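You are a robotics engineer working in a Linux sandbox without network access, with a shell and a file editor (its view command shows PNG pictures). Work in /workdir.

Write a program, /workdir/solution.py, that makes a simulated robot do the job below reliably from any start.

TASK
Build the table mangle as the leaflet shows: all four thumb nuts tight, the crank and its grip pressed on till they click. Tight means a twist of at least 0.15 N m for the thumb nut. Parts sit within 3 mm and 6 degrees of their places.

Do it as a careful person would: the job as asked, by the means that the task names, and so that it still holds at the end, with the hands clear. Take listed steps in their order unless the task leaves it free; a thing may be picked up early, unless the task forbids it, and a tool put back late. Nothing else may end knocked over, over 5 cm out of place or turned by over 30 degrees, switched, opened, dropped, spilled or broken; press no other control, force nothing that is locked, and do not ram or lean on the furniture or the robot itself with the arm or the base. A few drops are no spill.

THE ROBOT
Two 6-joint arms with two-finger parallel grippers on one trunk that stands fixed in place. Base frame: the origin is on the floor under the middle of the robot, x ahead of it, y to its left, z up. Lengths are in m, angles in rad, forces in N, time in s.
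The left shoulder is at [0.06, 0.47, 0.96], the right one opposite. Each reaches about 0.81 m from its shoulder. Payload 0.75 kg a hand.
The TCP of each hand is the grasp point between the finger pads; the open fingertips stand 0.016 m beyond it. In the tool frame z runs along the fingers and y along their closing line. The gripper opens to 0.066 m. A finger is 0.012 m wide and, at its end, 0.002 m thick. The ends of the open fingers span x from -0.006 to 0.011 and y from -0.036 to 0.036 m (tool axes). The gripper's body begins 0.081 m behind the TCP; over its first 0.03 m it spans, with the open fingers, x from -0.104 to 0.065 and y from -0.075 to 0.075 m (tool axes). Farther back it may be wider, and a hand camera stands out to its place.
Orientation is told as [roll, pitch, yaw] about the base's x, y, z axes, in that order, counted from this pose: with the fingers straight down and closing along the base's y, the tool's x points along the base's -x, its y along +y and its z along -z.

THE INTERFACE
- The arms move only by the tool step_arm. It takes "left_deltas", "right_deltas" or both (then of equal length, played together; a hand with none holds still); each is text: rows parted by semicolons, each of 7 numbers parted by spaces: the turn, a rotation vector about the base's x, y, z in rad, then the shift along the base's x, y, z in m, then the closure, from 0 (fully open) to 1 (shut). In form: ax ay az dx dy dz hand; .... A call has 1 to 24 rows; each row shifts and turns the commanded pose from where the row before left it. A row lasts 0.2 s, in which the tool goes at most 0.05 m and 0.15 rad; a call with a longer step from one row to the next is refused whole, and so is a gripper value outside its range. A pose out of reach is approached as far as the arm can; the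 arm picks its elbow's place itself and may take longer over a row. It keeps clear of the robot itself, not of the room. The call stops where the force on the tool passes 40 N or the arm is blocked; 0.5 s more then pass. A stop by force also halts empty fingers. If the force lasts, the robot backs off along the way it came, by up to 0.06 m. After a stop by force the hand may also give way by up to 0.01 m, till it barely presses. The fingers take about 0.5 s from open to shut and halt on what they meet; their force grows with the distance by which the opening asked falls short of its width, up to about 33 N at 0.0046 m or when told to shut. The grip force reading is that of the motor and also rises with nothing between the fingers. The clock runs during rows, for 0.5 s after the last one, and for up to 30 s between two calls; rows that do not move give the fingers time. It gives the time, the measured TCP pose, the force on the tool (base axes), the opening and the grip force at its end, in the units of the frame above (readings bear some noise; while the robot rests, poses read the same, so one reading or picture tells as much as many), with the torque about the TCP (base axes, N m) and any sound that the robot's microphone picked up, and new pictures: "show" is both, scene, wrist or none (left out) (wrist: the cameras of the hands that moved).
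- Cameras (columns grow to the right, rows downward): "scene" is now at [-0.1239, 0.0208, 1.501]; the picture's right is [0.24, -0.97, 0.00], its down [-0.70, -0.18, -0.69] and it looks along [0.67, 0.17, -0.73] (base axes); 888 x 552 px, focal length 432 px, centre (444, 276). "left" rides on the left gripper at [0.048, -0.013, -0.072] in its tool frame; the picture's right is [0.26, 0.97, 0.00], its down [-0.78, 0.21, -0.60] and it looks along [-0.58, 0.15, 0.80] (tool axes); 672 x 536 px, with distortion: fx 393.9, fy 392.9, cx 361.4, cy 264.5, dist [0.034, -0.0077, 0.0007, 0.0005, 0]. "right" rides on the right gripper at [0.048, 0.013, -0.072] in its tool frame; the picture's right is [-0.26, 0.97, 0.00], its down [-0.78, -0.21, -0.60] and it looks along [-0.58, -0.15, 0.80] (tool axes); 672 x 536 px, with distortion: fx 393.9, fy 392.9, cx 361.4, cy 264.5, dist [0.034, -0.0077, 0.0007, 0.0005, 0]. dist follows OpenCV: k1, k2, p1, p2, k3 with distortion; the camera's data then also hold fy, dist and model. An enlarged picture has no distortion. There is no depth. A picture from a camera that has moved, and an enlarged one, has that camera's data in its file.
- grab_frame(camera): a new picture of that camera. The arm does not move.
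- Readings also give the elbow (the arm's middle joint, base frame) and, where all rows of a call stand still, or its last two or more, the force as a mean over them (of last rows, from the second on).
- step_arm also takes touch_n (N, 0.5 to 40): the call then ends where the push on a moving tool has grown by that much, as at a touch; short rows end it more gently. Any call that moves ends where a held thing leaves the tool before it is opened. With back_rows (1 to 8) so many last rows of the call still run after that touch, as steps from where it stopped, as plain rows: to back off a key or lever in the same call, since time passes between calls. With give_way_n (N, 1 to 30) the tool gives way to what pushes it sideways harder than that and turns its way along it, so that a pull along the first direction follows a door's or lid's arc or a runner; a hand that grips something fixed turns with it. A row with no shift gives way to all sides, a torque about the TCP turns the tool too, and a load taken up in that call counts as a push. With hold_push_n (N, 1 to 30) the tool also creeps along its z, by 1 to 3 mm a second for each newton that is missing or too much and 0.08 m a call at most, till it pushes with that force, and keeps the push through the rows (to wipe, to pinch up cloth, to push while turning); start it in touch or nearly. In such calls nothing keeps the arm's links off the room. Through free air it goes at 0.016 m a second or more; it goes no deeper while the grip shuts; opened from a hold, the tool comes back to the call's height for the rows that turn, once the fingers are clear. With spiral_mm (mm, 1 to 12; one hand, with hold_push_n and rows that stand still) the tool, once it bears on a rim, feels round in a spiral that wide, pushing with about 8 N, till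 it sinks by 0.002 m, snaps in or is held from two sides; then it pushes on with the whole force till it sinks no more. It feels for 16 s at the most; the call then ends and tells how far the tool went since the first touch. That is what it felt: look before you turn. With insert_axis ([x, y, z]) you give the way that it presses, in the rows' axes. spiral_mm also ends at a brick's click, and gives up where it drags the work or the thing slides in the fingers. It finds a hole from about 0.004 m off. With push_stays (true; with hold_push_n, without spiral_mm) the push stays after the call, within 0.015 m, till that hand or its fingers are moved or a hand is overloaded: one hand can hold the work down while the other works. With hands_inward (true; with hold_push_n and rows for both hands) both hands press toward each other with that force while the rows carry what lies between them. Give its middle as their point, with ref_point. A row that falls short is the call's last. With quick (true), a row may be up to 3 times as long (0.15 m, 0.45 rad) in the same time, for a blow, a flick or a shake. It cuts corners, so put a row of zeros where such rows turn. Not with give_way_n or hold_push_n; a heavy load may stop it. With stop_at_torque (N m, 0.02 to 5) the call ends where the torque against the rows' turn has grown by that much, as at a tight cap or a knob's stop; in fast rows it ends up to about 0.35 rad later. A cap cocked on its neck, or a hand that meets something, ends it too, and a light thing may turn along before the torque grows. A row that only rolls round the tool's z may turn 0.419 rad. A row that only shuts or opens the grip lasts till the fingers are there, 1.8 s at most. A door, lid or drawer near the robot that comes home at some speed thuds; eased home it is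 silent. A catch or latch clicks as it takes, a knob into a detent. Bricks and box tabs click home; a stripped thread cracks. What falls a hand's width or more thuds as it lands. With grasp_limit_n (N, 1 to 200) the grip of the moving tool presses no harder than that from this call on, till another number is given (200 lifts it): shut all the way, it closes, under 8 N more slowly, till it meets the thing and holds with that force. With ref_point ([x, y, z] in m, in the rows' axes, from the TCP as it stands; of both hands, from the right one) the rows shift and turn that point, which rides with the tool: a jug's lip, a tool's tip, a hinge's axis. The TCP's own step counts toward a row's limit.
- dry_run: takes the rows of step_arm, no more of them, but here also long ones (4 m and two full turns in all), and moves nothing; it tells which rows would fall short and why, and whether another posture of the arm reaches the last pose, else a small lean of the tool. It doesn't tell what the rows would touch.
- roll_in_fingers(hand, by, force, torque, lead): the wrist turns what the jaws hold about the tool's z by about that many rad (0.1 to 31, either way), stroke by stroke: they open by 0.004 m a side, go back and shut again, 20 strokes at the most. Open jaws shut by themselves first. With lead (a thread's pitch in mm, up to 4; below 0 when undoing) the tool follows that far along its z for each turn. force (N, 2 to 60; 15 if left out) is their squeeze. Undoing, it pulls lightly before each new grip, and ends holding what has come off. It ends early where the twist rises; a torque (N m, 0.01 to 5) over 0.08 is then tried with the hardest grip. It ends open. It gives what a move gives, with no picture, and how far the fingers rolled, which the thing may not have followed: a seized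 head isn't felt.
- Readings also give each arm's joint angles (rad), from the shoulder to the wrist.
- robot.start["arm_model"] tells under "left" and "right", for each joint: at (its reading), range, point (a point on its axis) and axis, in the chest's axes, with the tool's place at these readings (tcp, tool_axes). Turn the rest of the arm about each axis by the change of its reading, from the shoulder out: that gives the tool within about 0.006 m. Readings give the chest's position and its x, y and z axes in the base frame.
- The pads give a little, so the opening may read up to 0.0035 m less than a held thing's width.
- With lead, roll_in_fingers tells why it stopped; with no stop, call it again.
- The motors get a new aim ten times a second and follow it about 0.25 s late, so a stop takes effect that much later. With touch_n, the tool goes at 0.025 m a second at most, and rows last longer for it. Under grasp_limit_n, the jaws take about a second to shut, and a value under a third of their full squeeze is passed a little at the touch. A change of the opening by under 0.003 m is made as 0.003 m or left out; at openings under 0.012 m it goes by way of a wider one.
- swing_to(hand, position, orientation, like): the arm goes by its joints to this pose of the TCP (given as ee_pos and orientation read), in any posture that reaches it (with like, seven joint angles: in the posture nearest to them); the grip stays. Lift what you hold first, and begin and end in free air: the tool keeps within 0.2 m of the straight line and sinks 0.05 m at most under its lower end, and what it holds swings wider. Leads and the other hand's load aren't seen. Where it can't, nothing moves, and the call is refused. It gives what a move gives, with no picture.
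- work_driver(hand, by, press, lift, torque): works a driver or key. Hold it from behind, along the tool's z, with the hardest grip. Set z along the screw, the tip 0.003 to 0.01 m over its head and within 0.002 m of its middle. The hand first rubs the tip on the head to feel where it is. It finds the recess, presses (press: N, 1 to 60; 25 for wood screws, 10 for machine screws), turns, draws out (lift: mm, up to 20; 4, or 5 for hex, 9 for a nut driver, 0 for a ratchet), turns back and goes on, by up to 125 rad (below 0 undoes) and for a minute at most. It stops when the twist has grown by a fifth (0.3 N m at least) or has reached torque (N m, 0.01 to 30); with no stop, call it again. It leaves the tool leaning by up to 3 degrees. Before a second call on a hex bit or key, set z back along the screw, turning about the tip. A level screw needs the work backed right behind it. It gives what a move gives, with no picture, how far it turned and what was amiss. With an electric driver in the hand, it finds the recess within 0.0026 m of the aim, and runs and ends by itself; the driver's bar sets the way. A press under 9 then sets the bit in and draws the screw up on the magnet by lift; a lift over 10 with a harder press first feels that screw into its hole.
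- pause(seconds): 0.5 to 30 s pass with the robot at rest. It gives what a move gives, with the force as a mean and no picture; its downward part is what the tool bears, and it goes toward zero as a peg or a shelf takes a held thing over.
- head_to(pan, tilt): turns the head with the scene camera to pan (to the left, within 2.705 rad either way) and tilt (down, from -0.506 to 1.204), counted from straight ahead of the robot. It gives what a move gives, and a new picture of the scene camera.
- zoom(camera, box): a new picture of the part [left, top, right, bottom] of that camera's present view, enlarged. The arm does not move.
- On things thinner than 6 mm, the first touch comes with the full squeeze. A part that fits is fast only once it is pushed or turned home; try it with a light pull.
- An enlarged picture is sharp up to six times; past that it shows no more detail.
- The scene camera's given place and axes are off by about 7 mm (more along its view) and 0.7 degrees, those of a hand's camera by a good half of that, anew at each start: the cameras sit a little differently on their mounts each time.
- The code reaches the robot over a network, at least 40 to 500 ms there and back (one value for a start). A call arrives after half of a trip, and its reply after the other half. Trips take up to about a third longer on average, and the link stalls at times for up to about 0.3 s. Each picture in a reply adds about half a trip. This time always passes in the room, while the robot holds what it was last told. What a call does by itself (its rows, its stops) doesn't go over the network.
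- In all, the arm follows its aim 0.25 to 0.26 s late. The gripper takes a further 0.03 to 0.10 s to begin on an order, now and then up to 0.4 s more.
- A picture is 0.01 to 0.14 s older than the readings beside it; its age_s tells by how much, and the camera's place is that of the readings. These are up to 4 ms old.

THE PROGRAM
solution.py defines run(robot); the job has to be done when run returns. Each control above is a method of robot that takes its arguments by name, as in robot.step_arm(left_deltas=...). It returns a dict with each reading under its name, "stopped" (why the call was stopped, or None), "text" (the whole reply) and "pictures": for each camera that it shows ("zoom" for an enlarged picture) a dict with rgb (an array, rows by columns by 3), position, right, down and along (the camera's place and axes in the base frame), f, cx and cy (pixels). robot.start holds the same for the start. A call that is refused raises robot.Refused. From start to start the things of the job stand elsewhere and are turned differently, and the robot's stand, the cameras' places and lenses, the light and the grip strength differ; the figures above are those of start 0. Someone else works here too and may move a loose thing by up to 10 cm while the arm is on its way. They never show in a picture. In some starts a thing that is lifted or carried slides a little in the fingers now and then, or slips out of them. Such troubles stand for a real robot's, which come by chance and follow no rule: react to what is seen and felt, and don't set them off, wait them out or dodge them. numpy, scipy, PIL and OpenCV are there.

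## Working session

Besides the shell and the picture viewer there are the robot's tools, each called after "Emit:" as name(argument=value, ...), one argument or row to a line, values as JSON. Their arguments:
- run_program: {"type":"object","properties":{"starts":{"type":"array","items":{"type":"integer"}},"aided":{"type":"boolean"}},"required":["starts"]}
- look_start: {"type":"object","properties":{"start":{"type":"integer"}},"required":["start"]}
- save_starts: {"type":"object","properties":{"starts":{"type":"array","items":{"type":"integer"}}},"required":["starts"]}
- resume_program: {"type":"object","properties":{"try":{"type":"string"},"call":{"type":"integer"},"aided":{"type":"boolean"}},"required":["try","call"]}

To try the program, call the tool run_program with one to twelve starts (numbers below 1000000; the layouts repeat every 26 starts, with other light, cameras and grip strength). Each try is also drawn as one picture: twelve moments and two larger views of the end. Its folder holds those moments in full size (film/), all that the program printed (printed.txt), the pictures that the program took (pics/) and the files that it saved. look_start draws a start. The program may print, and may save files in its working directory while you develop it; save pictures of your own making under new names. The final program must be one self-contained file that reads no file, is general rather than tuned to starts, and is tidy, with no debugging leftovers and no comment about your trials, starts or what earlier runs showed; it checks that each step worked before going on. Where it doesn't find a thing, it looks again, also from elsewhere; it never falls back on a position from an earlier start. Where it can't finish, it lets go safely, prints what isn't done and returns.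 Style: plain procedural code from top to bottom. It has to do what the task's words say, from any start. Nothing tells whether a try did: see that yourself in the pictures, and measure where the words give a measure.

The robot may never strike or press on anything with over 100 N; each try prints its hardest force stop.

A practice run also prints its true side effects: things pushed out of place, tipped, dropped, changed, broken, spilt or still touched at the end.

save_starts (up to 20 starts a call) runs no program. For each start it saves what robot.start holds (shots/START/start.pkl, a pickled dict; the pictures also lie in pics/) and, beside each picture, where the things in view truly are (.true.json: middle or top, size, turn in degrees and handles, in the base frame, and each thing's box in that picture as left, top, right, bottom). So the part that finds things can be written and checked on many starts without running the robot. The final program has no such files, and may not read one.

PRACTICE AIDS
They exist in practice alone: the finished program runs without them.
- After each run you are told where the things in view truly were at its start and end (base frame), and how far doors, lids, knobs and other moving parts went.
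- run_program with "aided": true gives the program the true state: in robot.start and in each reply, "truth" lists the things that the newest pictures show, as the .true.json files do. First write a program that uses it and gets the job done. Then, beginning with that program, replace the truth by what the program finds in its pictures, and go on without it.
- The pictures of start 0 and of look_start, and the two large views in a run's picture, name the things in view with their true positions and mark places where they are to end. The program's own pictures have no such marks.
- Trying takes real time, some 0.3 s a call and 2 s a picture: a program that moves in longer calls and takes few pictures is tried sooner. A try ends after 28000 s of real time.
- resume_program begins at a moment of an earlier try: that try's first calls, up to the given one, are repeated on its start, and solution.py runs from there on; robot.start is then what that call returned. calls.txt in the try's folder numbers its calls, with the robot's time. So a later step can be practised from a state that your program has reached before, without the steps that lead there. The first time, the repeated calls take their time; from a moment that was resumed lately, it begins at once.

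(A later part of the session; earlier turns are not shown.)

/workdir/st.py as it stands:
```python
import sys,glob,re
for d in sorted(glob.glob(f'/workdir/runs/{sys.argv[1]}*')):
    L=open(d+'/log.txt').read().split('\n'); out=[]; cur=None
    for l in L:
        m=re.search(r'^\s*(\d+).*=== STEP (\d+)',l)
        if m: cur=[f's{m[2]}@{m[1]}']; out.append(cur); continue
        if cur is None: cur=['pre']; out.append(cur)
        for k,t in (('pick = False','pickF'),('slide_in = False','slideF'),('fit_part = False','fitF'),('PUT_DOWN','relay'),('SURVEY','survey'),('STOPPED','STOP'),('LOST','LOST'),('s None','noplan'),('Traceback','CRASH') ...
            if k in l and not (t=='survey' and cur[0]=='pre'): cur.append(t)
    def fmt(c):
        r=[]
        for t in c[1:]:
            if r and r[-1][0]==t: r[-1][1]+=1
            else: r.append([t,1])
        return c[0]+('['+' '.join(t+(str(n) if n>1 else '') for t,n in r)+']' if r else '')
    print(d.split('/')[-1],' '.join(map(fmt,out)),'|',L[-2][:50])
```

```bash
cd /workdir && for r in 208 222 231 211; do python st.py 032_start$r; done; cat lg.py
```

```text
032_start208 pre s0@24[relay] s1@127 s2@173 s3@212 s4@251 s5@285 s6@352 s7@410 s8@442 s9@474 s10@533[relay] s11@634 s12@698 s13@955 s14@1061 s15@1187[relay] s16@1306[study relay] s17@1416[hang] s18@1479[hang] | 1487 3125  END real 4495 cpu 307
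032_start222 pre s0@23 s1@82 s2@115 s3@143 s4@175[study] s5@223 s6@274 s7@334 s8@368 s9@400 s10@463 s11@517 s12@572 s13@669 s14@768[screwF2 fitF pickF2 screwF2 fitF pickF2 search survey study pickF noplan relay noplan] s15@1082[noplan study search survey noplan study noplan study noplan study noplan study noplan study noplan] | 1094 2140  END real 2755 cpu 286
032_start231 pre s0@24 s1@147 s2@186 s3@235 s4@272 s5@306 s6@360 s7@421 s8@454 s9@484 s10@539[relay] s11@620 s12@688 s13@791 s14@882[screwF2] s15@940[relay2] s16@1081[relay pickF study STOP] s17@1202[hang] s18@1269[hang] | 1276 2313  END real 3110 cpu 347
032_start211 pre s0@23 s1@90 s2@127 s3@185 s4@220 s5@255 s6@319 s7@376 s8@411 s9@451 s10@521 s11@585 s12@636[fitF screwF2] s13@747[screwF2 fitF pickF2 slideF] s14@969[study] s15@1102[study STOP study STOP noplan study noplan study noplan study noplan study noplan study noplan study noplan] | 1116 1823  END real 2537 cpu 284
import sys,glob,re
d=glob.glob(f'/workdir/runs/{sys.argv[1]}*')[0]; a,b=int(sys.argv[2]),int(sys.argv[3]); pat=sys.argv[4] if len(sys.argv)>4 else ''
for l in open(d+'/log.txt'):
    try: n=int(l[:5])
    except: 
        if a<=n<=b: print(l.rstrip())
        continue
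    if a<=n<=b and re.search(pat,l):
        l=l[:5]+l[10:].strip(); l=re.sub(r'\[\s+','[',l); l=re.sub(r'\s+\]',']',l); l=re.sub(r'\s+',' ',l); l=re.sub(r'(?<![\d])-?0\.(?!\d)','0',l); l=re.sub(r'\| \w[\w ]* 0.00/0 \[.*?\] \[.*?\]','',l)
        l=re.sub(r'\[(-?0(\.[012])? ?){3}\]','~',l); l=re.sub(r' F \[.*?\]','',l) if len(sys.argv)<6 else l; l=re.sub(r' \d+\.\ds','',l)
        print(l[:200])
```

View /workdir/runs/032_start208/film.png

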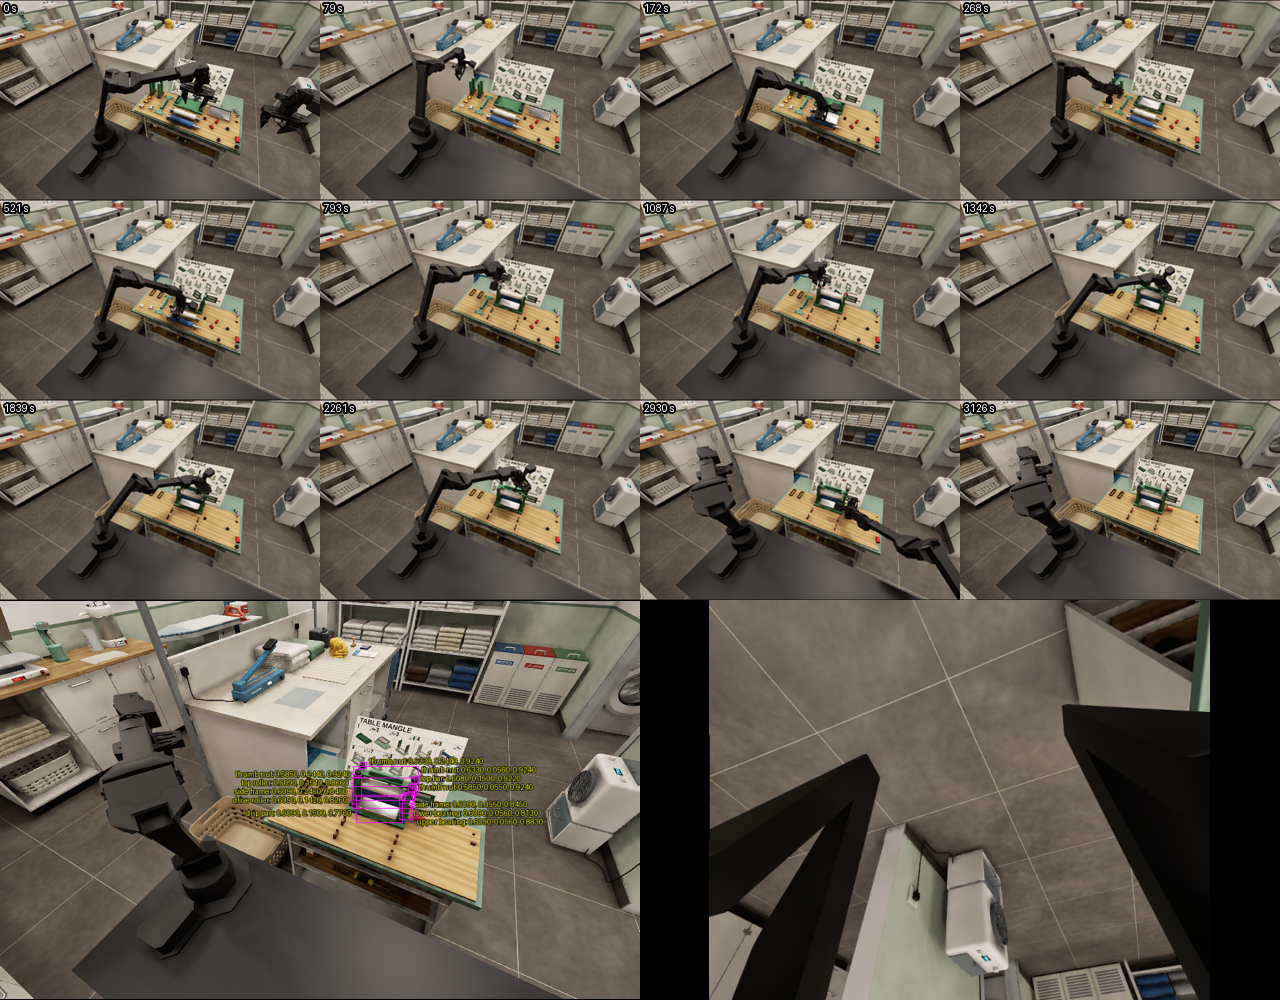

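```bash
cd /workdir && python lg.py 032_start231 882 945 | cut -c1-190
```

```text
 882 move l 3 by [0.1 0 33.] miss [0.6 0.2 0.3]
 882 screw_on = True
 882 fit_part = True
 882 === STEP 14 ('thumb nut', (-1, -1)) real 2067 cpu 212
 882 plan thumb nut [-137.5 -273. 0.1] [0 0 1.8] right cost 0.9 n1 w22 z@pick [5. -1. -9.] z@stop [4. 4. -9.] goal
 882 plan thumb nut [111.4 -344.1 5.1] [-2.3 179.8 0.2] right cost 16.1 n3 w22 z@pick [3. 1. -9.] z@stop [3. 1. -9.] [-205. -205. 14.9]
 882 PICK
 882 REACH_FOR
 884 move l 31 by [-343.1 481.5 74.6] miss [0 0 1.3]
 885 fingers 66.0 -> 65.7 0.1
 886 move r 21 by [50.7 335.5 -250.6] miss [-1.6 -0.4 -1.3]
 886 CONFIRM
 887 look r [-3.2 4.7 1.6] [1.3 1.8 1.5] | thumb nut 0.76/91 ~ ~
 887 confirm = True
 888 fingers 35.6 -> 35.7 0.1
 889 move r 6 by [18.7 -7.1 -25.4] miss [1.4 0.7 0.2]
 890 look r [-0.5 0.7 -0.6] [0.1 0.3 0.3] | thumb nut 0.70/115 ~ ~
 893 settle [-0.8 -1.2 0 -0.1 -0.1 -0.1] -> 0.4 in 3
 894 move r 3 by [7.3 -1.6 -12.9] miss [0 -0.7 -0.7]
 895 look r [0.1 0.6 0.2] ~ | thumb nut 0.67/131 ~ ~
 895 reach_for = True
 896 fingers 0.0 -> 20.1 32.6
 897 move r 8 by [0 0 45.] miss [1. -0.5 1.1]
 898 look r [0.3 0.1 0.5] ~ | held 0.66/114 ~ ~
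 898 pick = True
 898 plan thumb nut [-135.3 -273.4 46.9] [0 -0.8 1.6] right cost 0.5 n1 w22 z@pick [5. -1. -9.] z@stop [4. 4. -9.] goal
 898 FIT_PART
 898 INSERT
 899 move r 18 by [111.7 176.6 153.] miss [-1.4 0.7 0]
 900 look r [1.7 1.1 5.3] [0.3 -1.3 -0.6] | held 0.74/114 ~ ~ | frame 0.74/70 ~ ~ | top bar 0.62/360 [0.1 0.4 0] [-0.2 0 0.3]
 900 OFFER
 901 move r 3 by [-1.7 0.6 -17.6] miss [-0.5 -0.3 -2.3]
 902 look r [0.4 0 0] ~ | held 0.77/115 ~ ~ | frame 0.70/134 ~ ~ | top bar 0.61/244 ~ ~
 902 LINE_UP
 902 line_up = True
 903 move r 2 by [0.3 0.4 -6.5] miss [1.1 -0.7 1.2]
 904 look r ~ ~ | held 0.75/115 ~ ~ | frame 0.69/127 ~ ~ | top bar 0.60/225 ~ ~
 904 LINE_UP
 909 settle [-0.9 0.8 -0.2 0 0.2 -0.2] -> 0.5 in 5
 910 look r [0.1 0 0.4] ~ | held 0.75/115 ~ ~ | frame 0.71/126 ~ ~ | top bar 0.56/202 ~ ~
 910 line_up = True
 910 offer = True
 910 SLIDE_IN
 911 move r 3 by [0.2 -0.2 -5.4] miss [0.6 0.2 2.6] C
 913 look r ~ ~ | held 0.77/118 [0.5 0 -0.2] ~ | frame 0.70/123 ~ ~ | top bar 0.50/190 ~ ~
 913 slide_to 4.0 True [0.2 0.6 6.8]
 914 move r 12 by [-1. 1. -1.] miss [0.4 1.6 4.6] C
 914 orbit tw 0.01 w 20.1 [13. 18. 4.]
 914 slide_in = True
 914 insert = True
 916 fingers 35.6 -> 35.2 0.2
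 917 TEXT step_arm heard: thud
 917 move r 3 by [-6.1 -0.6 10.3] miss [0.3 1.9 3.9]
 918 move r 3 by [-17.2 -1.8 28.1] miss [-0.2 0.4 2.5]
 919 look r [0.1 0.8 1.6] [0.4 0.2 0.7] | thumb nut 0.29/89 [-0.1 0.6 -1.3] ~
 921 move r 26 by [-161.3 -507. 69.1] miss [-0.8 0.3 0.8]
 923 inspect thumb nut 0.29 ~ at [-25.5 -94.2 180.1]
 923 seated True [-25.5 -94.3 172.6] [-0.2 -0.3 -0.2] seat [-25.2 -94.7 167.9] [-0.1 -0.3 -0.2]
 923 SCREW_ON
 923 stance ('left', 21)
 923 REACH_FOR
 924 fingers 66.0 -> 65.7 0.1
 926 move l 39 by [277.9 -654.3 -74.6] miss [0.2 0.2 -3.1]
 927 look l [-1.7 1.1 -3.2] [0.8 -1.2 1.9] | thumb nut 0.12/92 ~ ~
 928 fingers 35.6 -> 35.7 0.1
 929 move l 5 by [8.4 -8.3 -21.7] miss [-0.2 -0.9 -0.9]
 930 look l [-0.4 -0.3 -0.9] ~ | thumb nut 0.12/114 ~ ~
 931 move l 3 by [-3. 3.1 11.2] miss [-1.4 1.5 1.]
 932 move l 2 by [-4.2 4.4 15.9] miss [1.4 -2.2 0.6]
 932 reach_for = False
 932 screw_on = False
 932 SCREW_ON
 932 stance ('left', 21)
 932 REACH_FOR
 933 fingers 66.0 -> 65.7 0.0
 934 move l 2 by [0.5 1.8 1.] miss [0.1 0.9 2.3]
 935 look l ~ ~ | thumb nut 0.11/85 ~ ~
 936 fingers 35.6 -> 35.7 0.2
 937 move l 6 by [6.9 -8.8 -29.5] miss [0.3 1.1 -0.8]
 938 look l [-0.4 -0.1 -0.2] ~ | thumb nut 0.12/108 ~ ~
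 939 move l 3 by [-3. 3.1 11.2] miss [0.1 -0.8 -0.4]
 940 move l 2 by [-4.2 4.4 15.9] miss [-0.4 -0.1 -1.2]
 940 reach_for = False
 940 screw_on = False
 940 fit_part = True
 940 === STEP 15 ('thumb nut', (1, -1)) real 2202 cpu 227
 940 plan thumb nut [111.4 -344.1 5.] [-2.6 179.8 0.3] right cost 16.3 n3 w22 z@pick [3. 1. -9.] z@stop [3. 1. -9.] [-205. -205. 14.9]
 940 PICK
 940 REACH_FOR
 942 move l 39 by [-279.4 655.5 71.7] miss [0.5 0.3 3.3]
 943 fingers 66.0 -> 65.9 0.0
 944 move r 20 by [308. 252.3 -262.8] miss [0.6 0.2 -0.8]
 944 CONFIRM
 945 look r [3.6 -0.6 1.4] [-0.1 -0.4 0] | thumb nut 0.76/108 [-0.8 0.1 0] ~
 945 confirm = True
```

```bash
cd /workdir && python lg.py 032_start222 785 850 | cut -c1-190
```

```text
 785 move r 3 by [1.5 -0.8 -12.2] miss [0 -2.1 -4.1]
 786 look r [-0.3 0.2 -0.5] ~ | held 0.71/112 ~ ~ | frame 0.66/106 ~ ~ | top bar 0.71/356 ~ ~
 786 LINE_UP
 786 line_up = True
 788 look r [-0.2 0.3 0.2] ~ | held 0.72/112 ~ ~ | frame 0.68/110 ~ ~ | top bar 0.68/350 ~ ~
 788 LINE_UP
 793 settle [-1.7 -0.7 -0.2 0 0.2 -0.2] -> 1.3 in 5
 794 look r ~ ~ | held 0.71/112 ~ [-0.1 -2.1 0] | frame 0.65/109 ~ ~ | top bar 0.68/320 ~ ~
 799 settle [0.8 0.4 -0.2 -0.8 0.3 0] -> 1.1 in 5
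 800 look r ~ ~ | held 0.71/105 [-0.6 0.1 1.7] [0.2 6.8 -0.3] | frame 0.68/113 ~ ~ | top bar 0.68/334 ~ ~
 805 settle [0.3 -1.3 0 2.5 -1.5 -0.3] -> 1.8 in 5
 806 look r [-0.8 1.2 -0.2] ~ | held 0.77/112 [1.4 0 -0.8] [-1. -8.9 0.4] | frame 0.67/108 ~ ~ | top bar 0.69/358 ~ ~
 811 settle [1.9 -2.3 -0.2 -3.6 1.6 -0.6] -> 2.7 in 5
 812 look r [0.2 -0.7 0.1] [-0.1 0 -0.4] | held 0.70/110 [0.9 0 0.9] [0.3 1.2 -0.2] | frame 0.68/94 ~ ~ | top bar 0.68/316 ~ ~
 817 settle [-1.9 3. 0.4 -0.1 0.1 -0.2] -> 1.0 in 5
 818 look r [-0.3 0.3 -0.2] ~ | held 0.72/110 ~ [0.2 -0.7 -0.1] | frame 0.68/105 ~ ~ | top bar 0.70/326 ~ ~
 818 line_up = True
 818 offer = True
 818 SLIDE_IN
 819 move r 3 by [0.5 0.8 -6.9] miss [0.1 0.1 2.6] C
 821 look r ~ ~ | held 0.70/110 [0.3 0 0] ~ | frame 0.68/106 ~ ~ | top bar 0.70/344 ~ ~
 822 move r 21 by [-0.6 -1.4 -2.4] miss [0.5 1. 1.3] C
 822 rub [0.6 1.2 9.2]
 823 move r 3 by [-0.5 -1. -6.1] miss [0.9 0.9 5.9] C
 825 look r [-0.3 0 -0.3] ~ | held 0.70/113 [1.8 0 0.4] [0.1 1.2 -0.2] | frame 0.71/89 ~ ~ | top bar 0.66/344 ~ ~
 825 slide_to 4.0 True [0.2 0.2 7.9]
 826 move r 11 by [-2.9 3.8 -1.] miss [-0.1 2.5 14.9] C
 826 orbit tw 0.06 w 19.9 [-10. -21. -2.]
 826 slide_in = True
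 826 insert = True
 828 fingers 35.6 -> 35.8 0.1
 829 move r 3 by [-8.4 -3.5 7.9] miss [1.6 1.5 10.2]
 830 move r 3 by [-23.4 -10. 21.] miss [-0.2 -0.1 -6.8]
 831 look r [2.7 -1. 2.7] [0.7 -0.5 -0.6] | thumb nut 0.26/53 ~ ~
 833 move r 31 by [-151.6 -598.6 46.5] miss [-0.4 -0.2 1.5]
 835 inspect thumb nut 0.34 [0 -1.1 -0.8] at [-24.9 -95.9 180.6]
 835 seated True [-24.9 -95.9 173.2] [0 0 -0.3] seat [-24.9 -94.8 168.] ~
 835 SCREW_ON
 835 stance ('left', 6)
 835 REACH_FOR
 836 fingers 66.0 -> 66.1 0.1
 838 move l 35 by [291. -570.6 -73.] miss [1.3 1.2 -1.2]
 839 look l [-0.1 2. 0.4] [1.2 0.6 -1.5] | thumb nut 0.15/83 ~ ~
 840 fingers 35.6 -> 36.1 0.1
 841 move l 6 by [1.2 -5. -29.6] miss [-0.1 -0.7 0.4]
 842 look l [0.1 0.7 -0.1] [0.3 0.1 0.2] | thumb nut 0.20/100 ~ ~
 843 move l 3 by [-0.9 0.8 11.9] miss [0.3 0.2 -1.5]
 844 move l 2 by [-1.4 1.1 16.9] miss [-1.6 0 5.3]
 844 reach_for = False
 844 screw_on = False
 844 SCREW_ON
 844 stance ('left', 6)
 844 REACH_FOR
 845 fingers 66.0 -> 66.1 0.0
 846 move l 2 by [1.2 -0.3 -5.1] miss [0.3 0.5 -4.1]
 847 look l [-0.5 -0.4 0.1] [0 0.1 -0.3] | thumb nut 0.20/84 ~ ~
 848 fingers 35.6 -> 36.1 0.0
 849 move l 5 by [2.5 -1.9 -25.6] miss [0.2 -1. -3.6]
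 850 look l [0.1 0.7 -2.2] ~ | thumb nut 0.17/106 ~ ~
```

```bash
cd /workdir && python lg.py 032_start211 636 700 | cut -c1-170; cat ov.py
```

```text
 636 inspect top bar 0.70 ~ at [-0.5 -1. 172.6]
 636 seated True [-0.4 -1. 159.6] ~ seat [-1.3 -0.1 159.2] ~
 636 fit_part = True
 636 === STEP 12 ('thumb nut', (-1, 1)) real 1169 cpu 181
 636 plan thumb nut [-85.5 -186.8 0.2] [0 -0.1 1.7] left cost 0.3 n1 w22 z@pick [1. -1. -10.] z@stop [2. -1. -10.] goal
 636 plan thumb nut [-175.7 -282.2 0] [0 0.1 0.9] left cost 0.3 n1 w22 z@pick [1. -1. -10.] z@stop [2. -1. -10.] goal
 636 plan thumb nut [-219.7 -340.4 0] [-0.2 0 1.1] left cost 0.5 n1 w22 z@pick [-2. -2. -9.] z@stop [3. -2. -9.] goal
 636 plan thumb nut [-73.2 -345.6 0.1] [-0.3 0 -0.1] left cost 0.6 n1 w22 z@pick [2. -4. -9.] z@stop [4. -3. -9.] goal
 636 PICK
 636 REACH_FOR
 637 fingers 66.0 -> 66.0 0.0
 639 move l 39 by [177.2 -602.4 -247.1] miss [0.7 -0.8 -2.8]
 639 CONFIRM
 640 look l [-2.4 -5.2 2.6] [-1.2 1.4 0] | thumb nut 0.68/86 [0.5 0 0] ~
 640 confirm = True
 641 fingers 35.6 -> 36.0 0.1
 642 move l 5 by [6.2 2.6 -28.1] miss [-1.6 0.8 -3.6]
 643 look l [0.2 -0.3 0.3] ~ | thumb nut 0.67/109 ~ ~
 646 settle [1.7 -1.1 1.3 -0.1 -0.1 0] -> 0.6 in 3
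 647 move l 3 by [2.4 -1.9 -14.5] miss [0.3 0.8 -0.8]
 648 look l [-0.4 -0.2 -0.2] ~ | thumb nut 0.62/126 ~ ~
 650 settle [0.1 -0.8 1. -0.1 0 0.1] -> 0.8 in 2
 650 reach_for = True
 651 fingers 0.0 -> 20.8 33.0
 652 move l 8 by [0 0 45.] miss [0.3 -1.9 0]
 653 look l [-0.8 -0.3 0.4] ~ | held 0.60/106 [0 0.1 0.5] [-0.4 -0.3 0]
 653 pick = True
 653 plan thumb nut [-85.5 -189.7 45.] [-0.7 -0.7 2.2] left cost 0.2 n1 w22 z@pick [1. -1. -10.] z@stop [1. -1. -10.] goal
 653 FIT_PART
 653 INSERT
 654 move l 15 by [108.1 94. 154.8] miss [-0.8 0.8 1.1]
 655 look l [0 0.6 0.7] [-0.1 -0.3 -0.5] | held 0.59/106 ~ ~ | frame 0.57/34 ~ ~ | top bar 0.57/210 ~ [0 0.3 0.1]
 655 OFFER
 656 move l 3 by [-0.4 -3. -14.] miss [1.4 -1.1 -0.5]
 657 look l [0.3 -0.1 0] ~ | held 0.63/104 ~ [0 0.3 0.1] | frame 0.64/20 ~ ~ | top bar 0.52/186 ~ ~
 657 LINE_UP
 657 line_up = True
 658 move l 2 by [-1.7 1.2 -8.5] miss [-0.8 0.9 0.6]
 659 look l [1. -1.1 -2.7] [-0.3 0 -0.1] | held 0.61/104 ~ ~ | frame 0.13/2 ~ ~ | top bar 0.56/228 ~ ~
 659 LINE_UP
 661 settle [-0.3 0.2 0.7 0.2 0.1 0.1] -> 0.4 in 2
 662 look l ~ ~ | held 0.62/105 ~ ~ | frame 0.17/2 ~ ~ | top bar 0.55/234 ~ ~
 662 line_up = True
 662 offer = True
 662 SLIDE_IN
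 663 move l 3 by [0.3 0.1 -5.9] miss [0.3 0 1.3] C
 665 look l ~ ~ | held 0.61/105 ~ ~ | frame 0.16/1 ~ ~ | top bar 0.58/224 ~ ~
 665 slide_to 4.0 True [0.8 -0.4 5.9]
 666 move l 12 by [0.4 0.7 -1.] miss [1. -0.4 0.2] C
 666 orbit tw 0.02 w 20.8 [5. -3. 1.]
 666 slide_in = True
 666 insert = True
 668 fingers 35.6 -> 35.7 0.0
 669 move l 3 by [-0.7 2. 11.8] miss [0.9 -0.9 0.2]
 670 move l 3 by [-2.1 5.5 32.5] miss [-1.6 1.6 0.3]
 671 look l [-0.5 1.4 3.] [-0.1 -0.4 0.2] | thumb nut 0.15/85 ~ ~
 673 move l 30 by [-290.3 503.7 70.] miss [1.3 -1.2 2.4]
 675 inspect thumb nut 0.24 ~ at [22.4 -95. 181.1]
 675 fit_part = False
 675 plan thumb nut [-175.7 -282.2 0] [0 0.1 0.9] left cost 0.3 n1 w22 z@pick [1. -1. -10.] z@stop [2. -1. -10.] goal
 675 plan thumb nut [-219.7 -340.4 0] [-0.2 0 1.1] left cost 0.5 n1 w22 z@pick [-2. -2. -9.] z@stop [3. -2. -9.] goal
 675 plan thumb nut [-73.2 -345.6 0.1] [-0.3 0 -0.1] left cost 0.6 n1 w22 z@pick [2. -4. -9.] z@stop [4. -3. -9.] goal
 675 PICK
 675 REACH_FOR
 676 fingers 66.0 -> 65.8 0.2
 679 move l 48 by [88.7 -694.4 -248.9] miss [1.1 -0.3 1.9]
 679 CONFIRM
 680 look l [-4.1 -6.1 3.6] [-1.2 2.1 -0.1] | thumb nut 0.74/86 [0.3 -0.1 0] ~
 680 confirm = True
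 681 fingers 35.6 -> 35.7 0.0
 682 move l 6 by [5.9 1.8 -33.5] miss [-1.3 0.3 -4.3]
 683 look l [-0.1 -0.4 -0.5] [-0.1 0.3 0] | thumb nut 0.72/114 ~ [-0.1 0 -0.6]
 685 settle [1.6 -0.8 1.7 -0.2 -0.1 0] -> 0.7 in 2
 686 move l 3 by [1.1 -2.8 -17.3] miss [1.9 -0.6 2.4]
 687 look l [-0.1 -0.3 0.3] ~ | thumb nut 0.66/120 ~ ~
 692 settle [-1.7 0.9 -2.6 0.1 0 0] -> 0.6 in 5
 693 look l [0 -0.3 0.1] ~ | thumb nut 0.68/127 ~ ~
 693 reach_for = True
 694 fingers 0.0 -> 20.4 32.5
 695 move l 8 by [0 0 45.] miss [-1.2 2.3 -3.2]
 696 look l [-0.7 -0.4 0.2] ~ | held 0.65/102 [-0.3 0.1 0.1] [-0.2 0.3 0.1]
 696 pick = True
 696 plan thumb nut [-176.8 -279.7 41.6] [0.6 0.6 -0.5] left cost 0.2 n1 w22 z@pick [1. -2. -10.] z@stop [2. -1. -10.] goal
 696 FIT_PART
 696 INSERT
 697 move l 15 by [198.9 184.7 158.1] miss [-0.3 1.5 0]
 698 look l [0.6 1.6 0.2] [0.1 -0.7 -0.5] | held 0.63/102 ~ ~ | frame 0.60/38 ~ ~ | top bar 0.51/181 [0.3 -0.1 0] ~
 698 OFFER
 699 move l 3 by [-2.4 -5.5 -11.9] miss [-0.9 -1.2 0.3]
 700 look l ~ ~ | held 0.60/101 ~ ~ | frame 0.58/14 ~ ~ | top bar 0.48/204 ~ ~
 700 LINE_UP
 700 line_up = True
from dev import *
d=glob.glob(f'runs/{sys.argv[1]}*')[0]; ims=[]; lab=[]; S=float(os.environ.get('S',1))
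F=sorted(glob.glob(d+'/ov/*.jpg')); N=np.array([int(f[-8:-4]) for f in F])
for a in sys.argv[2:]:
    k=np.abs(N-int(a)).argmin(); im=Image.open(F[k]); im=im.point(lambda v:255*(v/255)**.8); ims.append(im.resize((int(im.width*S),int(im.height*S)),Image.LANCZOS)); lab.append(N[k])
sheet(ims,cols=min(len(ims),2 if S>.8 else 3 if S>.55 else 4),labels=lab)
```

```bash
cd /workdir && cat src/50_arm.py
```

```text
# ---------------------------------------------------------------- the arms
# All poses are in the bench's frame: the base frame, shifted to the middle of the mangle's base.

UPPER_ARM, ARM_BEND, FOREARM, HAND = 0.30585, 0.19595, 0.3, 0.2
JOINT_RANGE = np.array([[-3.0, 3.0], [-1.78, 1.2], [0.25, 3.05], [-2.9, 2.9], [0.12, 2.15], [-2.9, 2.9]])
JOINT_FRICTION = np.array([1.8, 21.5, 5.5, 2, 3.5, 2]) * 1e-3
JOINT_STIFFNESS = np.array([160, 200, 200, 65, 125, 15.0])
JOINT_NOISE = np.array([1.0, 2.2, 2.2, 1.2, 1.5, 1.2]) * 1e-3
FINGERS_DOWN = np.diag([-1.0, 1.0, -1.0])
OPENING = 0.066
TIP = np.array([3.4, 0, 16]) * MM

# The readings are off by a part that is fixed in the bench's frame, a part that is fixed in the
# tool's frame, and a part that wanders as the arm moves. Pictures keep an estimate of all three.
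WANDER = spread(3, 0.7)
FIRST_ERROR = block_diag(spread(11, 2), spread(2.5, 2.7), WANDER)


def new_hand(side, start):
    chest = np.array(start["chest position"])
    hand = {"side": side, "sign": -1 if side == "left" else 1, "shoulder": chest + start["arm_model"][side]["point"][1],
            "error": np.zeros(18), "cov": FIRST_ERROR.copy(), "friction": JOINT_FRICTION.copy(), "way": np.zeros(6),
            "closure": 1 - min(start[side + "_grip_width"] / OPENING, 1), "held": None, "width": start[side + "_grip_width"], "mount score": 0.45}
    hand["q"] = np.array(start[side + "_joint angles"])[[0, 1, 3, 4, 5, 6]]
    hand["aim"], hand["read"] = hand["q"].copy(), told_pose(start, side)
    hand["mount"] = inverse(hand["read"]) @ view_of(start["pictures"][side])["told"]
    return hand


def told_pose(reply, side):
    roll, pitch, yaw = reply[side + "_orientation"]
    return pose(reply[side + "_ee_pos"], turn(yaw * Z) @ turn(pitch * Y) @ turn(roll * X) @ FINGERS_DOWN)


def links(hand, q):
    """The poses of the upper arm, the forearm and the tool, and how each joint moves the tool."""
    s = hand["sign"]
    waist = turn(s * q[0] * Z)
    upper, bent = waist @ turn((q[1] + ARM_BEND) * Y), waist @ turn((q[1] + q[2]) * Y)
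    elbow = hand["shoulder"] + upper[:, 2] * UPPER_ARM
    wrist, rolled = elbow + bent[:, 2] * FOREARM, bent @ turn(s * q[3] * Z)
    R = rolled @ turn(q[4] * Y) @ turn(s * q[5] * Z)
    tcp = wrist + R[:, 2] * HAND
    axes = np.array([s * Z, waist[:, 1], waist[:, 1], s * bent[:, 2], rolled[:, 1], s * R[:, 2]])
    levers = tcp - np.array([hand["shoulder"], hand["shoulder"], elbow, wrist, wrist, wrist])
    return pose(hand["shoulder"], upper), pose(wrist, rolled), pose(tcp, R), np.vstack([np.cross(axes, levers).T, axes.T])


def truly(hand, read):
    """Where the tool truly is when it reads so."""
    fixed, own, wander = hand["error"].reshape(3, 6)
    R = read[:3, :3]
    return pose(read[:3, 3] + fixed[:3] + wander[:3] + R @ own[:3], turn(fixed[3:] + wander[3:]) @ R @ turn(own[3:]))


def tool(hand):
    return truly(hand, hand["read"])


def joints_for(hand, T):
    """The joint angles that truly put the tool at the poses T, and how much of the reach is left."""
    fixed, own, wander = hand["error"].reshape(3, 6)
    R = turn(-fixed[3:] - wander[3:]) @ T[..., :3, :3] @ turn(-own[3:])
    return joints_reading(hand, T[..., :3, 3] - fixed[:3] - wander[:3] - R @ own[:3], R)


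def joints_reading(hand, point, R):
    """The joint angles at which the tool reads so, and how much of the reach is left."""
    wrist = point - HAND * R[..., 2] - hand["shoulder"]
    distance, heading = np.linalg.norm(wrist, axis=-1), np.arctan2(wrist[..., 1], wrist[..., 0])
    bend = np.arccos(np.clip((distance ** 2 - UPPER_ARM ** 2 - FOREARM ** 2) / (2 * UPPER_ARM * FOREARM), -1, 1))
    lean = np.arccos(wrist[..., 2] / distance) - np.arctan2(FOREARM * np.sin(bend), UPPER_ARM + FOREARM * np.cos(bend))
    ch, sh, cp, sp = np.cos(heading), np.sin(heading), np.cos(lean + bend), np.sin(lean + bend)
    M = np.stack([np.stack(row, axis=-1) for row in ((cp * ch, cp * sh, -sp), (-sh, ch, 0 * ch), (sp * ch, sp * sh, cp))], axis=-2) @ R
    s = hand["sign"]
    q = np.stack([s * heading, lean - ARM_BEND, bend + ARM_BEND, s * np.arctan2(M[..., 1, 2], M[..., 0, 2]),
                  np.arccos(np.clip(M[..., 2, 2], -1, 1)), s * np.arctan2(M[..., 2, 1], -M[..., 2, 0])], axis=-1)
    return q, UPPER_ARM + FOREARM - distance


def reachable(hand, T):
    """The joint angles for one pose, or None."""
    q, left = joints_for(hand, T)
    return q if left > MM and np.all((q > JOINT_RANGE[:, 0]) & (q < JOINT_RANGE[:, 1])) else None


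def error_map(hand):
    R = hand["read"][:3, :3]
    return np.hstack([np.eye(6), block_diag(R, R), np.eye(6)])


def rig_of(hand):
    return {"pivot": tool(hand)[:3, 3], "cov": error_map(hand) @ hand["cov"] @ error_map(hand).T}


def learn_error(hand, step, cov):
    """Takes in that a picture found the tool this step from where it was thought to be."""
    before, H = rig_of(hand)["cov"], error_map(hand)
    gain = hand["cov"] @ H.T @ np.linalg.inv(before)
    wanted = nudge(step, tool(hand)[:3, 3]) @ tool(hand)
    for _ in range(2):
        hand["error"] += gain @ step_of(wanted @ inverse(tool(hand)), tool(hand)[:3, 3])
    hand["cov"] -= gain @ (before - cov) @ gain.T
    hand["cov"][12:, 12:] += spread(0.25, 0.08)
    carry_along(hand)


def carry_along(hand):
    thing = hand["held"]
    if thing:
        T = tool(hand) @ hand["grasp"]
        R = block_diag(*[T[:3, :3] @ thing["pose"][:3, :3].T] * 2)
        thing.update(pose=T, cov=R @ thing["cov"] @ R.T)


def take_readings(cell, reply):
    """Notes the sounds and the arms' readings. The joint angles are rounded; the tool's position refines them."""
    cell["sounds"] += str(reply.get("heard", ""))
    for side, hand in cell["hands"].items():
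        if side + "_ee_pos" in reply:
            q = np.array(reply[side + "_joint angles"])[[0, 1, 3, 4, 5, 6]]
            _, _, read, J = links(hand, q)
            finer = np.array(reply[side + "_ee_pos"]) - cell["origin"] - read[:3, 3]
            q = q + J[:3].T @ np.linalg.solve(J[:3] @ J[:3].T + 0.12 * np.eye(3), finer)
            read = links(hand, q)[2]
            kept = np.exp(-norm((q - hand["q"]) * [1, 1, 1, 0.5, 0.5, 0.3]) / 1.2)
            fade = np.r_[np.ones(12), np.full(6, kept)]
            hand["error"] *= fade
            hand["cov"] = hand["cov"] * np.outer(fade, fade)
            hand["cov"][12:, 12:] += (1 - kept ** 2) * WANDER
            hand.update(q=q, read=read, width=reply[side + "_grip_width"], wrench=np.r_[reply[side + "_contact_force"], reply[side + "_wrist_torque"]])
            carry_along(hand)
    return reply


def bodies(hand, q=None, width=None, T=None):
    """The arm's parts as things, the fingers first."""
    q, width = hand["q"] if q is None else q, hand["width"] if width is None else width
    upper, forearm, read, _ = links(hand, q)
    T = truly(hand, read) if T is None else T
    fix = T @ inverse(read)
    return [thing_at("left finger", T @ pose(Y * width / 2), rides=True), thing_at("right finger", T @ pose(-Y * width / 2), rides=True),
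            thing_at("palm", T, rides=True), thing_at("wrist", T, rides=True),
            thing_at("forearm", fix @ forearm, rides=True), thing_at("upper arm", upper)]


def sag_of(hand, q):
    """How far the joints come to rest beyond their command, by the arm's own weight."""
    return np.array([0, 0.053 * norm((links(hand, q)[1][:3, 3] - hand["shoulder"])[:2]), 0.005, 0, 0, 0])


def steps_between(hand, a, b, pace):
    """The turns and shifts of the command that take the arm from one posture to another, each short enough for a row."""
    for count in range(1 + int(np.abs(b - a).sum() / 0.4 / pace), 400):
        poses = [links(hand, q - sag_of(hand, q))[2] for q in np.linspace(a, b, count + 1)]
        steps = [np.r_[turn_vector(B[:3, :3] @ A[:3, :3].T), B[:3, 3] - A[:3, 3]] for A, B in zip(poses, poses[1:])]
        if all(norm(step[:3]) < 0.14 * pace and norm(step[3:]) < 0.044 * pace for step in steps):
            break
    return steps


def send(cell, hand, aims, closures=None, **options):
    """Plays one row for each aim (joint angles), or several rows where the step is too long for one."""
    rows = []
    for aim, closure in zip(aims, closures or [hand["closure"]] * len(aims)):
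        rows += [" ".join("%.7f" % v for v in (*step, closure)) for step in steps_between(hand, hand["aim"], aim, 3.1 if options.get("quick") else 1.0)]
        hand["aim"], hand["closure"] = aim.copy(), closure
    return play(cell, hand, rows, **options)


def play(cell, hand, rows, **options):
    """Plays rows in as few calls as it takes. A stop sets the command on the tool, so it is then raised by the sag again."""
    calls = -(-len(rows) // 24)
    for k in range(calls):
        part = rows[k * len(rows) // calls:(k + 1) * len(rows) // calls]
        reply = take_readings(cell, cell["robot"].step_arm(**{hand["side"] + "_deltas": "; ".join(part)}, **options))
        if reply["stopped"]:
            hand["aim"] = hand["q"] + sag_of(hand, hand["q"])
            break
    return reply


def friction_of(hand, q):
    """How far each joint trails its aim. The shoulder's friction grows with the load on it."""
    upper, forearm, _, _ = links(hand, q)
    load = 1.15 if hand["held"] and hand["held"]["shape"]["radius"] > 0.07 else 1.0
    return hand["friction"] * np.r_[1, load * (0.25 + 1.5 * norm((forearm - upper)[:2, 3])), 1, 1, 1, 1]


def follow(cell, hand, path, contact=False, again=2):
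    """Takes the joints along a path, one row for each of its points, leading each by its friction.

    In free air, a move that ends far off its mark is made up for.
    """
    start, aims, way = hand["q"], [], np.zeros(6)
    for before, q in zip([start] + list(path), path):
        way = np.where(np.abs(q - before) > 2e-5, np.sign(q - before), way)
        aims.append(q + way * friction_of(hand, q))
    reply = send(cell, hand, aims + [aims[-1]] * 2 + [path[-1]])
    if reply["stopped"]:
        relax(cell, hand)
    elif not contact:
        short = (path[-1] - hand["q"]) * way
        stuck = (np.abs(hand["q"] - start) < 1e-3) & (short > 1e-3)
        if np.abs(path[-1] - start).max() < 0.25:
            reversed_ = way * hand["way"] < 0
            hand["friction"] = np.clip(hand["friction"] + 0.08 * reversed_ * np.clip(short, -0.012, 0.012), 0.6 * JOINT_FRICTION, 1.8 * JOINT_FRICTION)
        hand["aim"] = np.where(way != 0, hand["q"] - way * stuck * 0.15 * hand["friction"], hand["aim"])
        hand["way"] = np.where(way != 0, way, hand["way"])
        if again and norm(links(hand, path[-1])[2][:3, 3] - hand["read"][:3, 3]) > 14 * MM:
            return follow(cell, hand, np.linspace(hand["q"], path[-1], 4)[1:], again=again - 1)
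    return reply


def relax(cell, hand):
    """Takes back what the aim lies beyond the tool."""
    return send(cell, hand, [hand["q"].copy()])


def trace(cell, hand, poses, **options):
    """Moves the tool through the poses, as far as it reaches."""
    offset, path = hand["q"] - joints_for(hand, tool(hand))[0], []
    for T in poses:
        q = reachable(hand, T)
        if q is None:
            break
        path.append(q + offset)
    return follow(cell, hand, path, **options) if path else None


def glide(cell, hand, goal, pace=8 * MM, pivot=None, **options):
    """Moves the tool to a goal so that the pivot, by default the tool's own point, goes along a straight line."""
    T = tool(hand)
    pivot = T[:3, 3] if pivot is None else pivot
    step = step_of(goal @ inverse(T), pivot)
    count = 1 + int(max(norm(step[:3]), norm(step[3:]) * 0.1) / pace)
    return trace(cell, hand, [nudge(step * k / count, pivot) @ T for k in range(1, count + 1)], **options)


def misfit(hand, goal, point, lever, loose):
    """The weights and the weighted step from the tool to a goal. Along loose a miss matters less."""
    T = tool(hand)
    arm = carry(T, point) - T[:3, 3]
    weights = block_diag(np.eye(3) - 0.7 * np.outer(loose, loose), np.diag(np.ones(3) * lever))
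    weights[:3, 3:] = weights[:3, :3] @ np.cross(np.eye(3), arm).T
    return weights, weights @ step_of(goal @ inverse(T), T[:3, 3])


def correct(cell, hand, goal, point=TIP, lever=0.03, loose=Z):
    """One small move toward a goal, by just those joints whose moving gains more than it scatters."""
    weights, miss = misfit(hand, goal, point, lever, loose)
    J, best = weights @ links(hand, hand["q"])[3], (miss @ miss, None)
    for chosen in range(1, 64):
        moving = np.array([chosen >> k & 1 for k in range(6)], bool)
        change = np.zeros(6)
        change[moving] = np.linalg.solve(J[:, moving].T @ J[:, moving] + 2e-4 * np.eye(moving.sum()), J[:, moving].T @ miss)
        cost = np.sum((miss - J @ change) ** 2) + np.sum((J * JOINT_NOISE)[:, moving] ** 2) * 0.6 + 2e-4 * change @ change
        if cost < best[0]:
            best = (cost, change)
    if best[1] is not None:
        hand["aim"] = np.where(best[1] != 0, hand["aim"], hand["q"])
        follow(cell, hand, [hand["q"] + best[1]])
    return best[1] is not None


def settle(cell, hand, goal, tolerance, point=TIP, lever=0.03, loose=Z):
    """Corrects till the readings put the tool within the tolerance of a goal."""
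    for _ in range(5):
        if norm(misfit(hand, goal, point, lever, loose)[1]) < tolerance or not correct(cell, hand, goal, point, lever, loose):
            break
    return norm(misfit(hand, goal, point, lever, loose)[1])


def push(cell, hand, force, point):
    """Aims so far beyond where the tool is that the soft joints put a force on a point. False if the call was stopped."""
    torque = links(hand, hand["q"])[3].T @ np.r_[force, np.cross(point - tool(hand)[:3, 3], force)]
    aim = hand["q"] + torque / JOINT_STIFFNESS + 0.7 * np.clip(torque / JOINT_STIFFNESS / 0.01, -1, 1) * friction_of(hand, hand["q"])
    return not send(cell, hand, [(hand["aim"] + aim) / 2, aim, aim, aim])["stopped"]


def closure_for(width):
    return float(np.clip(1 - width / OPENING, 0, 1))


def set_fingers(cell, hand, width):
    hand["closure"] = closure_for(width)
    return play(cell, hand, ["0 0 0 0 0 0 %.4f" % hand["closure"]])
```

```bash
cd /workdir && S=.62 python ov.py 032_start211 655 659 665 671 698 700; python lg.py 032_start211 700 790 | cut -c1-170 | grep -v "settle\|LINE_UP\|line_up\|fingers"
```

```text
 700 look l ~ ~ | held 0.60/101 ~ ~ | frame 0.58/14 ~ ~ | top bar 0.48/204 ~ ~
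 701 move l 2 by [0.7 1.4 -9.1] miss [0.9 -1.2 1.2]
 702 look l [1.8 -1. -2.9] [-0.4 0.2 -0.1] | held 0.62/101 ~ ~ | frame 0.83/3 ~ ~ | top bar 0.58/201 ~ ~
 705 look l [0 0 -0.4] ~ | held 0.64/100 ~ ~ | frame 0.21/1 ~ ~ | top bar 0.58/233 ~ ~
 705 offer = True
 705 SLIDE_IN
 706 move l 3 by [0.2 -0.2 -6.5] miss [1.1 0 -1.6] C
 708 look l [1. -0.6 0.1] ~ | held 0.62/96 [-0.5 0 -0.2] ~  | top bar 0.59/215 [-0.4 0.2 -0.1] ~
 709 move l 21 by [-2.8 0.8 -2.5] miss [2.6 -1. 2.1] C
 709 rub [2.8 -1. 2.6]
 710 move l 2 by [-2.6 0.9 0.4] miss [2.5 -0.2 0.4] C
 712 look l [0 -0.3 -0.1] ~ | held 0.62/95 ~ ~  | top bar 0.58/212 ~ ~
 713 move l 2 by [0 0 3.] miss [0.9 -0.8 -1.2] C
 714 look l ~ ~ | held 0.66/95 ~ ~ | frame 0.68/3 ~ ~ | top bar 0.59/208 ~ ~
 717 look l ~ ~ | held 0.62/95 ~ ~  | top bar 0.58/232 ~ ~
 718 move l 2 by [-0.2 0.3 -3.5] miss [0.7 -0.7 1.3] C
 720 look l [-0.3 0.1 0.1] ~ | held 0.65/95 ~ ~  | top bar 0.60/234 ~ ~
 720 slide_to 4.0 True [0.3 -0.7 3.5]
 721 move l 12 by [0.3 0.6 -1.] miss [-0.7 0.4 0.9] C
 721 orbit tw -0.06 w 20.1 [7. -5. 2.]
 721 slide_in = True
 721 insert = True
 724 move l 3 by [-0.9 2. 11.8] miss [-0.3 0.4 -2.6]
 725 move l 3 by [-2.3 5.3 32.5] miss [-1. -0.3 1.4]
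 726 look l [0 0.6 1.6] [0 -0.4 0.2] | thumb nut 0.20/89 ~ ~
 728 move l 30 by [-285.3 503.6 75.9] miss [0.4 -2.3 -2.7]
 730 inspect thumb nut 0.30 [0 -0.5 -1.3] at [22. -95.5 179.8]
 730 seated True [22.1 -95.5 172.4] [-0.1 -0.4 -0.2] seat [22.4 -94.9 167.6] [-0.1 -0.4 -0.1]
 730 SCREW_ON
 730 stance ('left', 0)
 730 REACH_FOR
 733 move l 31 by [292.8 -514.9 -71.3] miss [-1.8 3.4 3.2]
 734 look l [-2.5 -2.3 0.3] [-1. 0.5 -0.7] | thumb nut 0.24/82 ~ ~
 736 move l 6 by [4.4 -1.4 -33.2] miss [1.9 0.1 -1.5]
 737 look l [0.2 -0.6 0.1] ~ | thumb nut 0.18/108 ~ ~
 738 move l 3 by [0 0 12.] miss [0 -0.2 1.2]
 739 move l 2 by [0 0 17.] miss [-0.3 -0.2 -0.1]
 739 reach_for = False
 739 screw_on = False
 739 SCREW_ON
 739 stance ('left', 0)
 739 REACH_FOR
 741 move l 2 by [-1.9 -0.3 1.8] miss [1.2 -0.3 -0.3]
 742 look l [-0.6 0 0.1] ~ | thumb nut 0.18/83 ~ ~
 744 move l 5 by [-0.7 0.3 -29.5] miss [-0.5 0.6 0.6]
 745 look l [-0.4 -0.6 0.3] ~ | thumb nut 0.20/104 ~ ~
 746 move l 3 by [-0.1 0 12.] miss [-0.3 0 -2.1]
 747 move l 2 by [0 0 17.] miss [-0.8 0.2 1.9]
 747 reach_for = False
 747 screw_on = False
 747 fit_part = True
 747 === STEP 13 ('thumb nut', (1, 1)) real 1396 cpu 206
 747 plan thumb nut [-219.3 -340.4 0] [-0.1 -0.1 1.1] left cost 0.5 n1 w22 z@pick [-2. -2. -9.] z@stop [3. -1. -9.] goal
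 747 plan thumb nut [-73. -345.3 0.2] ~ left cost 0.6 n1 w22 z@pick [3. -4. -9.] z@stop [5. -1. -9.] goal
 747 PICK
 747 REACH_FOR
 749 move l 21 by [-227.7 -231. -176.3] miss [1.3 -2.3 -2.7]
 749 CONFIRM
 750 look l [0.5 -5.2 3.9] [-0.4 0.1 0.4] | thumb nut 0.69/90 [-0.5 1. 0] ~
 750 confirm = True
 752 move l 5 by [-9.7 0 -26.8] miss [-1.5 0.8 0.4]
 753 look l [0.5 -0.1 0] ~ | thumb nut 0.71/113 ~ [0.1 -0.1 0.5]
 758 move l 3 by [-4. -4.1 -16.1] miss [1.4 0.8 -0.3]
 759 look l [-0.1 -0.4 0.2] ~ | thumb nut 0.67/127 ~ [0.1 -0.1 0.5]
 760 reach_for = True
 762 move l 8 by [0 0 45.] miss [0.2 -0.2 -1.9]
 763 look l [-0.5 -0.7 0.7] ~ | held 0.64/103 ~ [-0.2 0.4 0]
 763 pick = True
 763 plan thumb nut [-220.9 -339.2 43.6] [0.8 -0.5 2.3] left cost 0.3 n1 w22 z@pick [-2. -2. -9.] z@stop [3. -1. -9.] goal
 763 FIT_PART
 763 INSERT
 765 move l 28 by [238.9 431.9 155.8] miss [-4.6 0.3 0.1]
 766 look l [1.3 1.6 0.2] [1. -0.3 -0.3] | held 0.74/102 ~ ~ | frame 0.57/28 ~ ~ | top bar 0.56/243 ~ ~
 766 OFFER
 767 move l 3 by [2.9 -6.2 -10.1] miss [2.2 0.1 1.2]
 768 look l [0.2 0.3 0.3] ~ | held 0.75/102 ~ ~ | frame 0.61/30 ~ ~ | top bar 0.49/260 ~ ~
 769 move l 2 by [-2.3 -0.6 -10.3] miss [-0.9 0.2 0.1]
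 770 look l ~ ~ | held 0.74/102 ~ ~ | frame 0.61/1 ~ ~ | top bar 0.50/232 ~ ~
 775 look l ~ ~ | held 0.72/103 ~ ~ | frame 0.88/3 ~ ~ | top bar 0.51/247 ~ ~
 775 offer = True
 775 SLIDE_IN
 776 move l 3 by [-0.3 -0.2 -6.8] miss [0.6 -0.5 0.7] C
 778 look l [0.8 0.2 0.3] ~ | held 0.70/108 [-1. 0 -0.1] ~  | top bar 0.53/225 ~ ~
 779 move l 21 by [-1.9 0.5 -2.5] miss [1.1 -0.2 2.7] C
 779 rub [1.2 -0.2 5.7]
 780 move l 2 by [-1. 0.2 -2.7] miss [1.2 -0.1 2.6] C
 782 look l [0.4 -0.2 -0.2] ~ | held 0.70/105 ~ ~  | top bar 0.54/225 ~ ~
 783 move l 2 by [0 0 3.] miss [0.3 0.1 -0.5] C
 784 look l [-0.2 -0.3 0.1] ~ | held 0.73/105 ~ [0 -0.7 0] | frame 0.91/2 ~ ~ | top bar 0.55/232 ~ ~
 786 look l [1.5 -0.2 -1.] [-0.2 0.3 -0.2] | held 0.72/102 ~ [-0.2 -1.1 0.1]  | top bar 0.57/227 ~ ~
 788 look l [-0.4 -0.1 0.2] ~ | held 0.72/103 ~ [-0.2 -0.4 0.1]  | top bar 0.53/260 [0.3 -0.1 0] ~
 789 move l 3 by [1.1 0 -5.8] miss [-0.3 0.4 3.8] C
```

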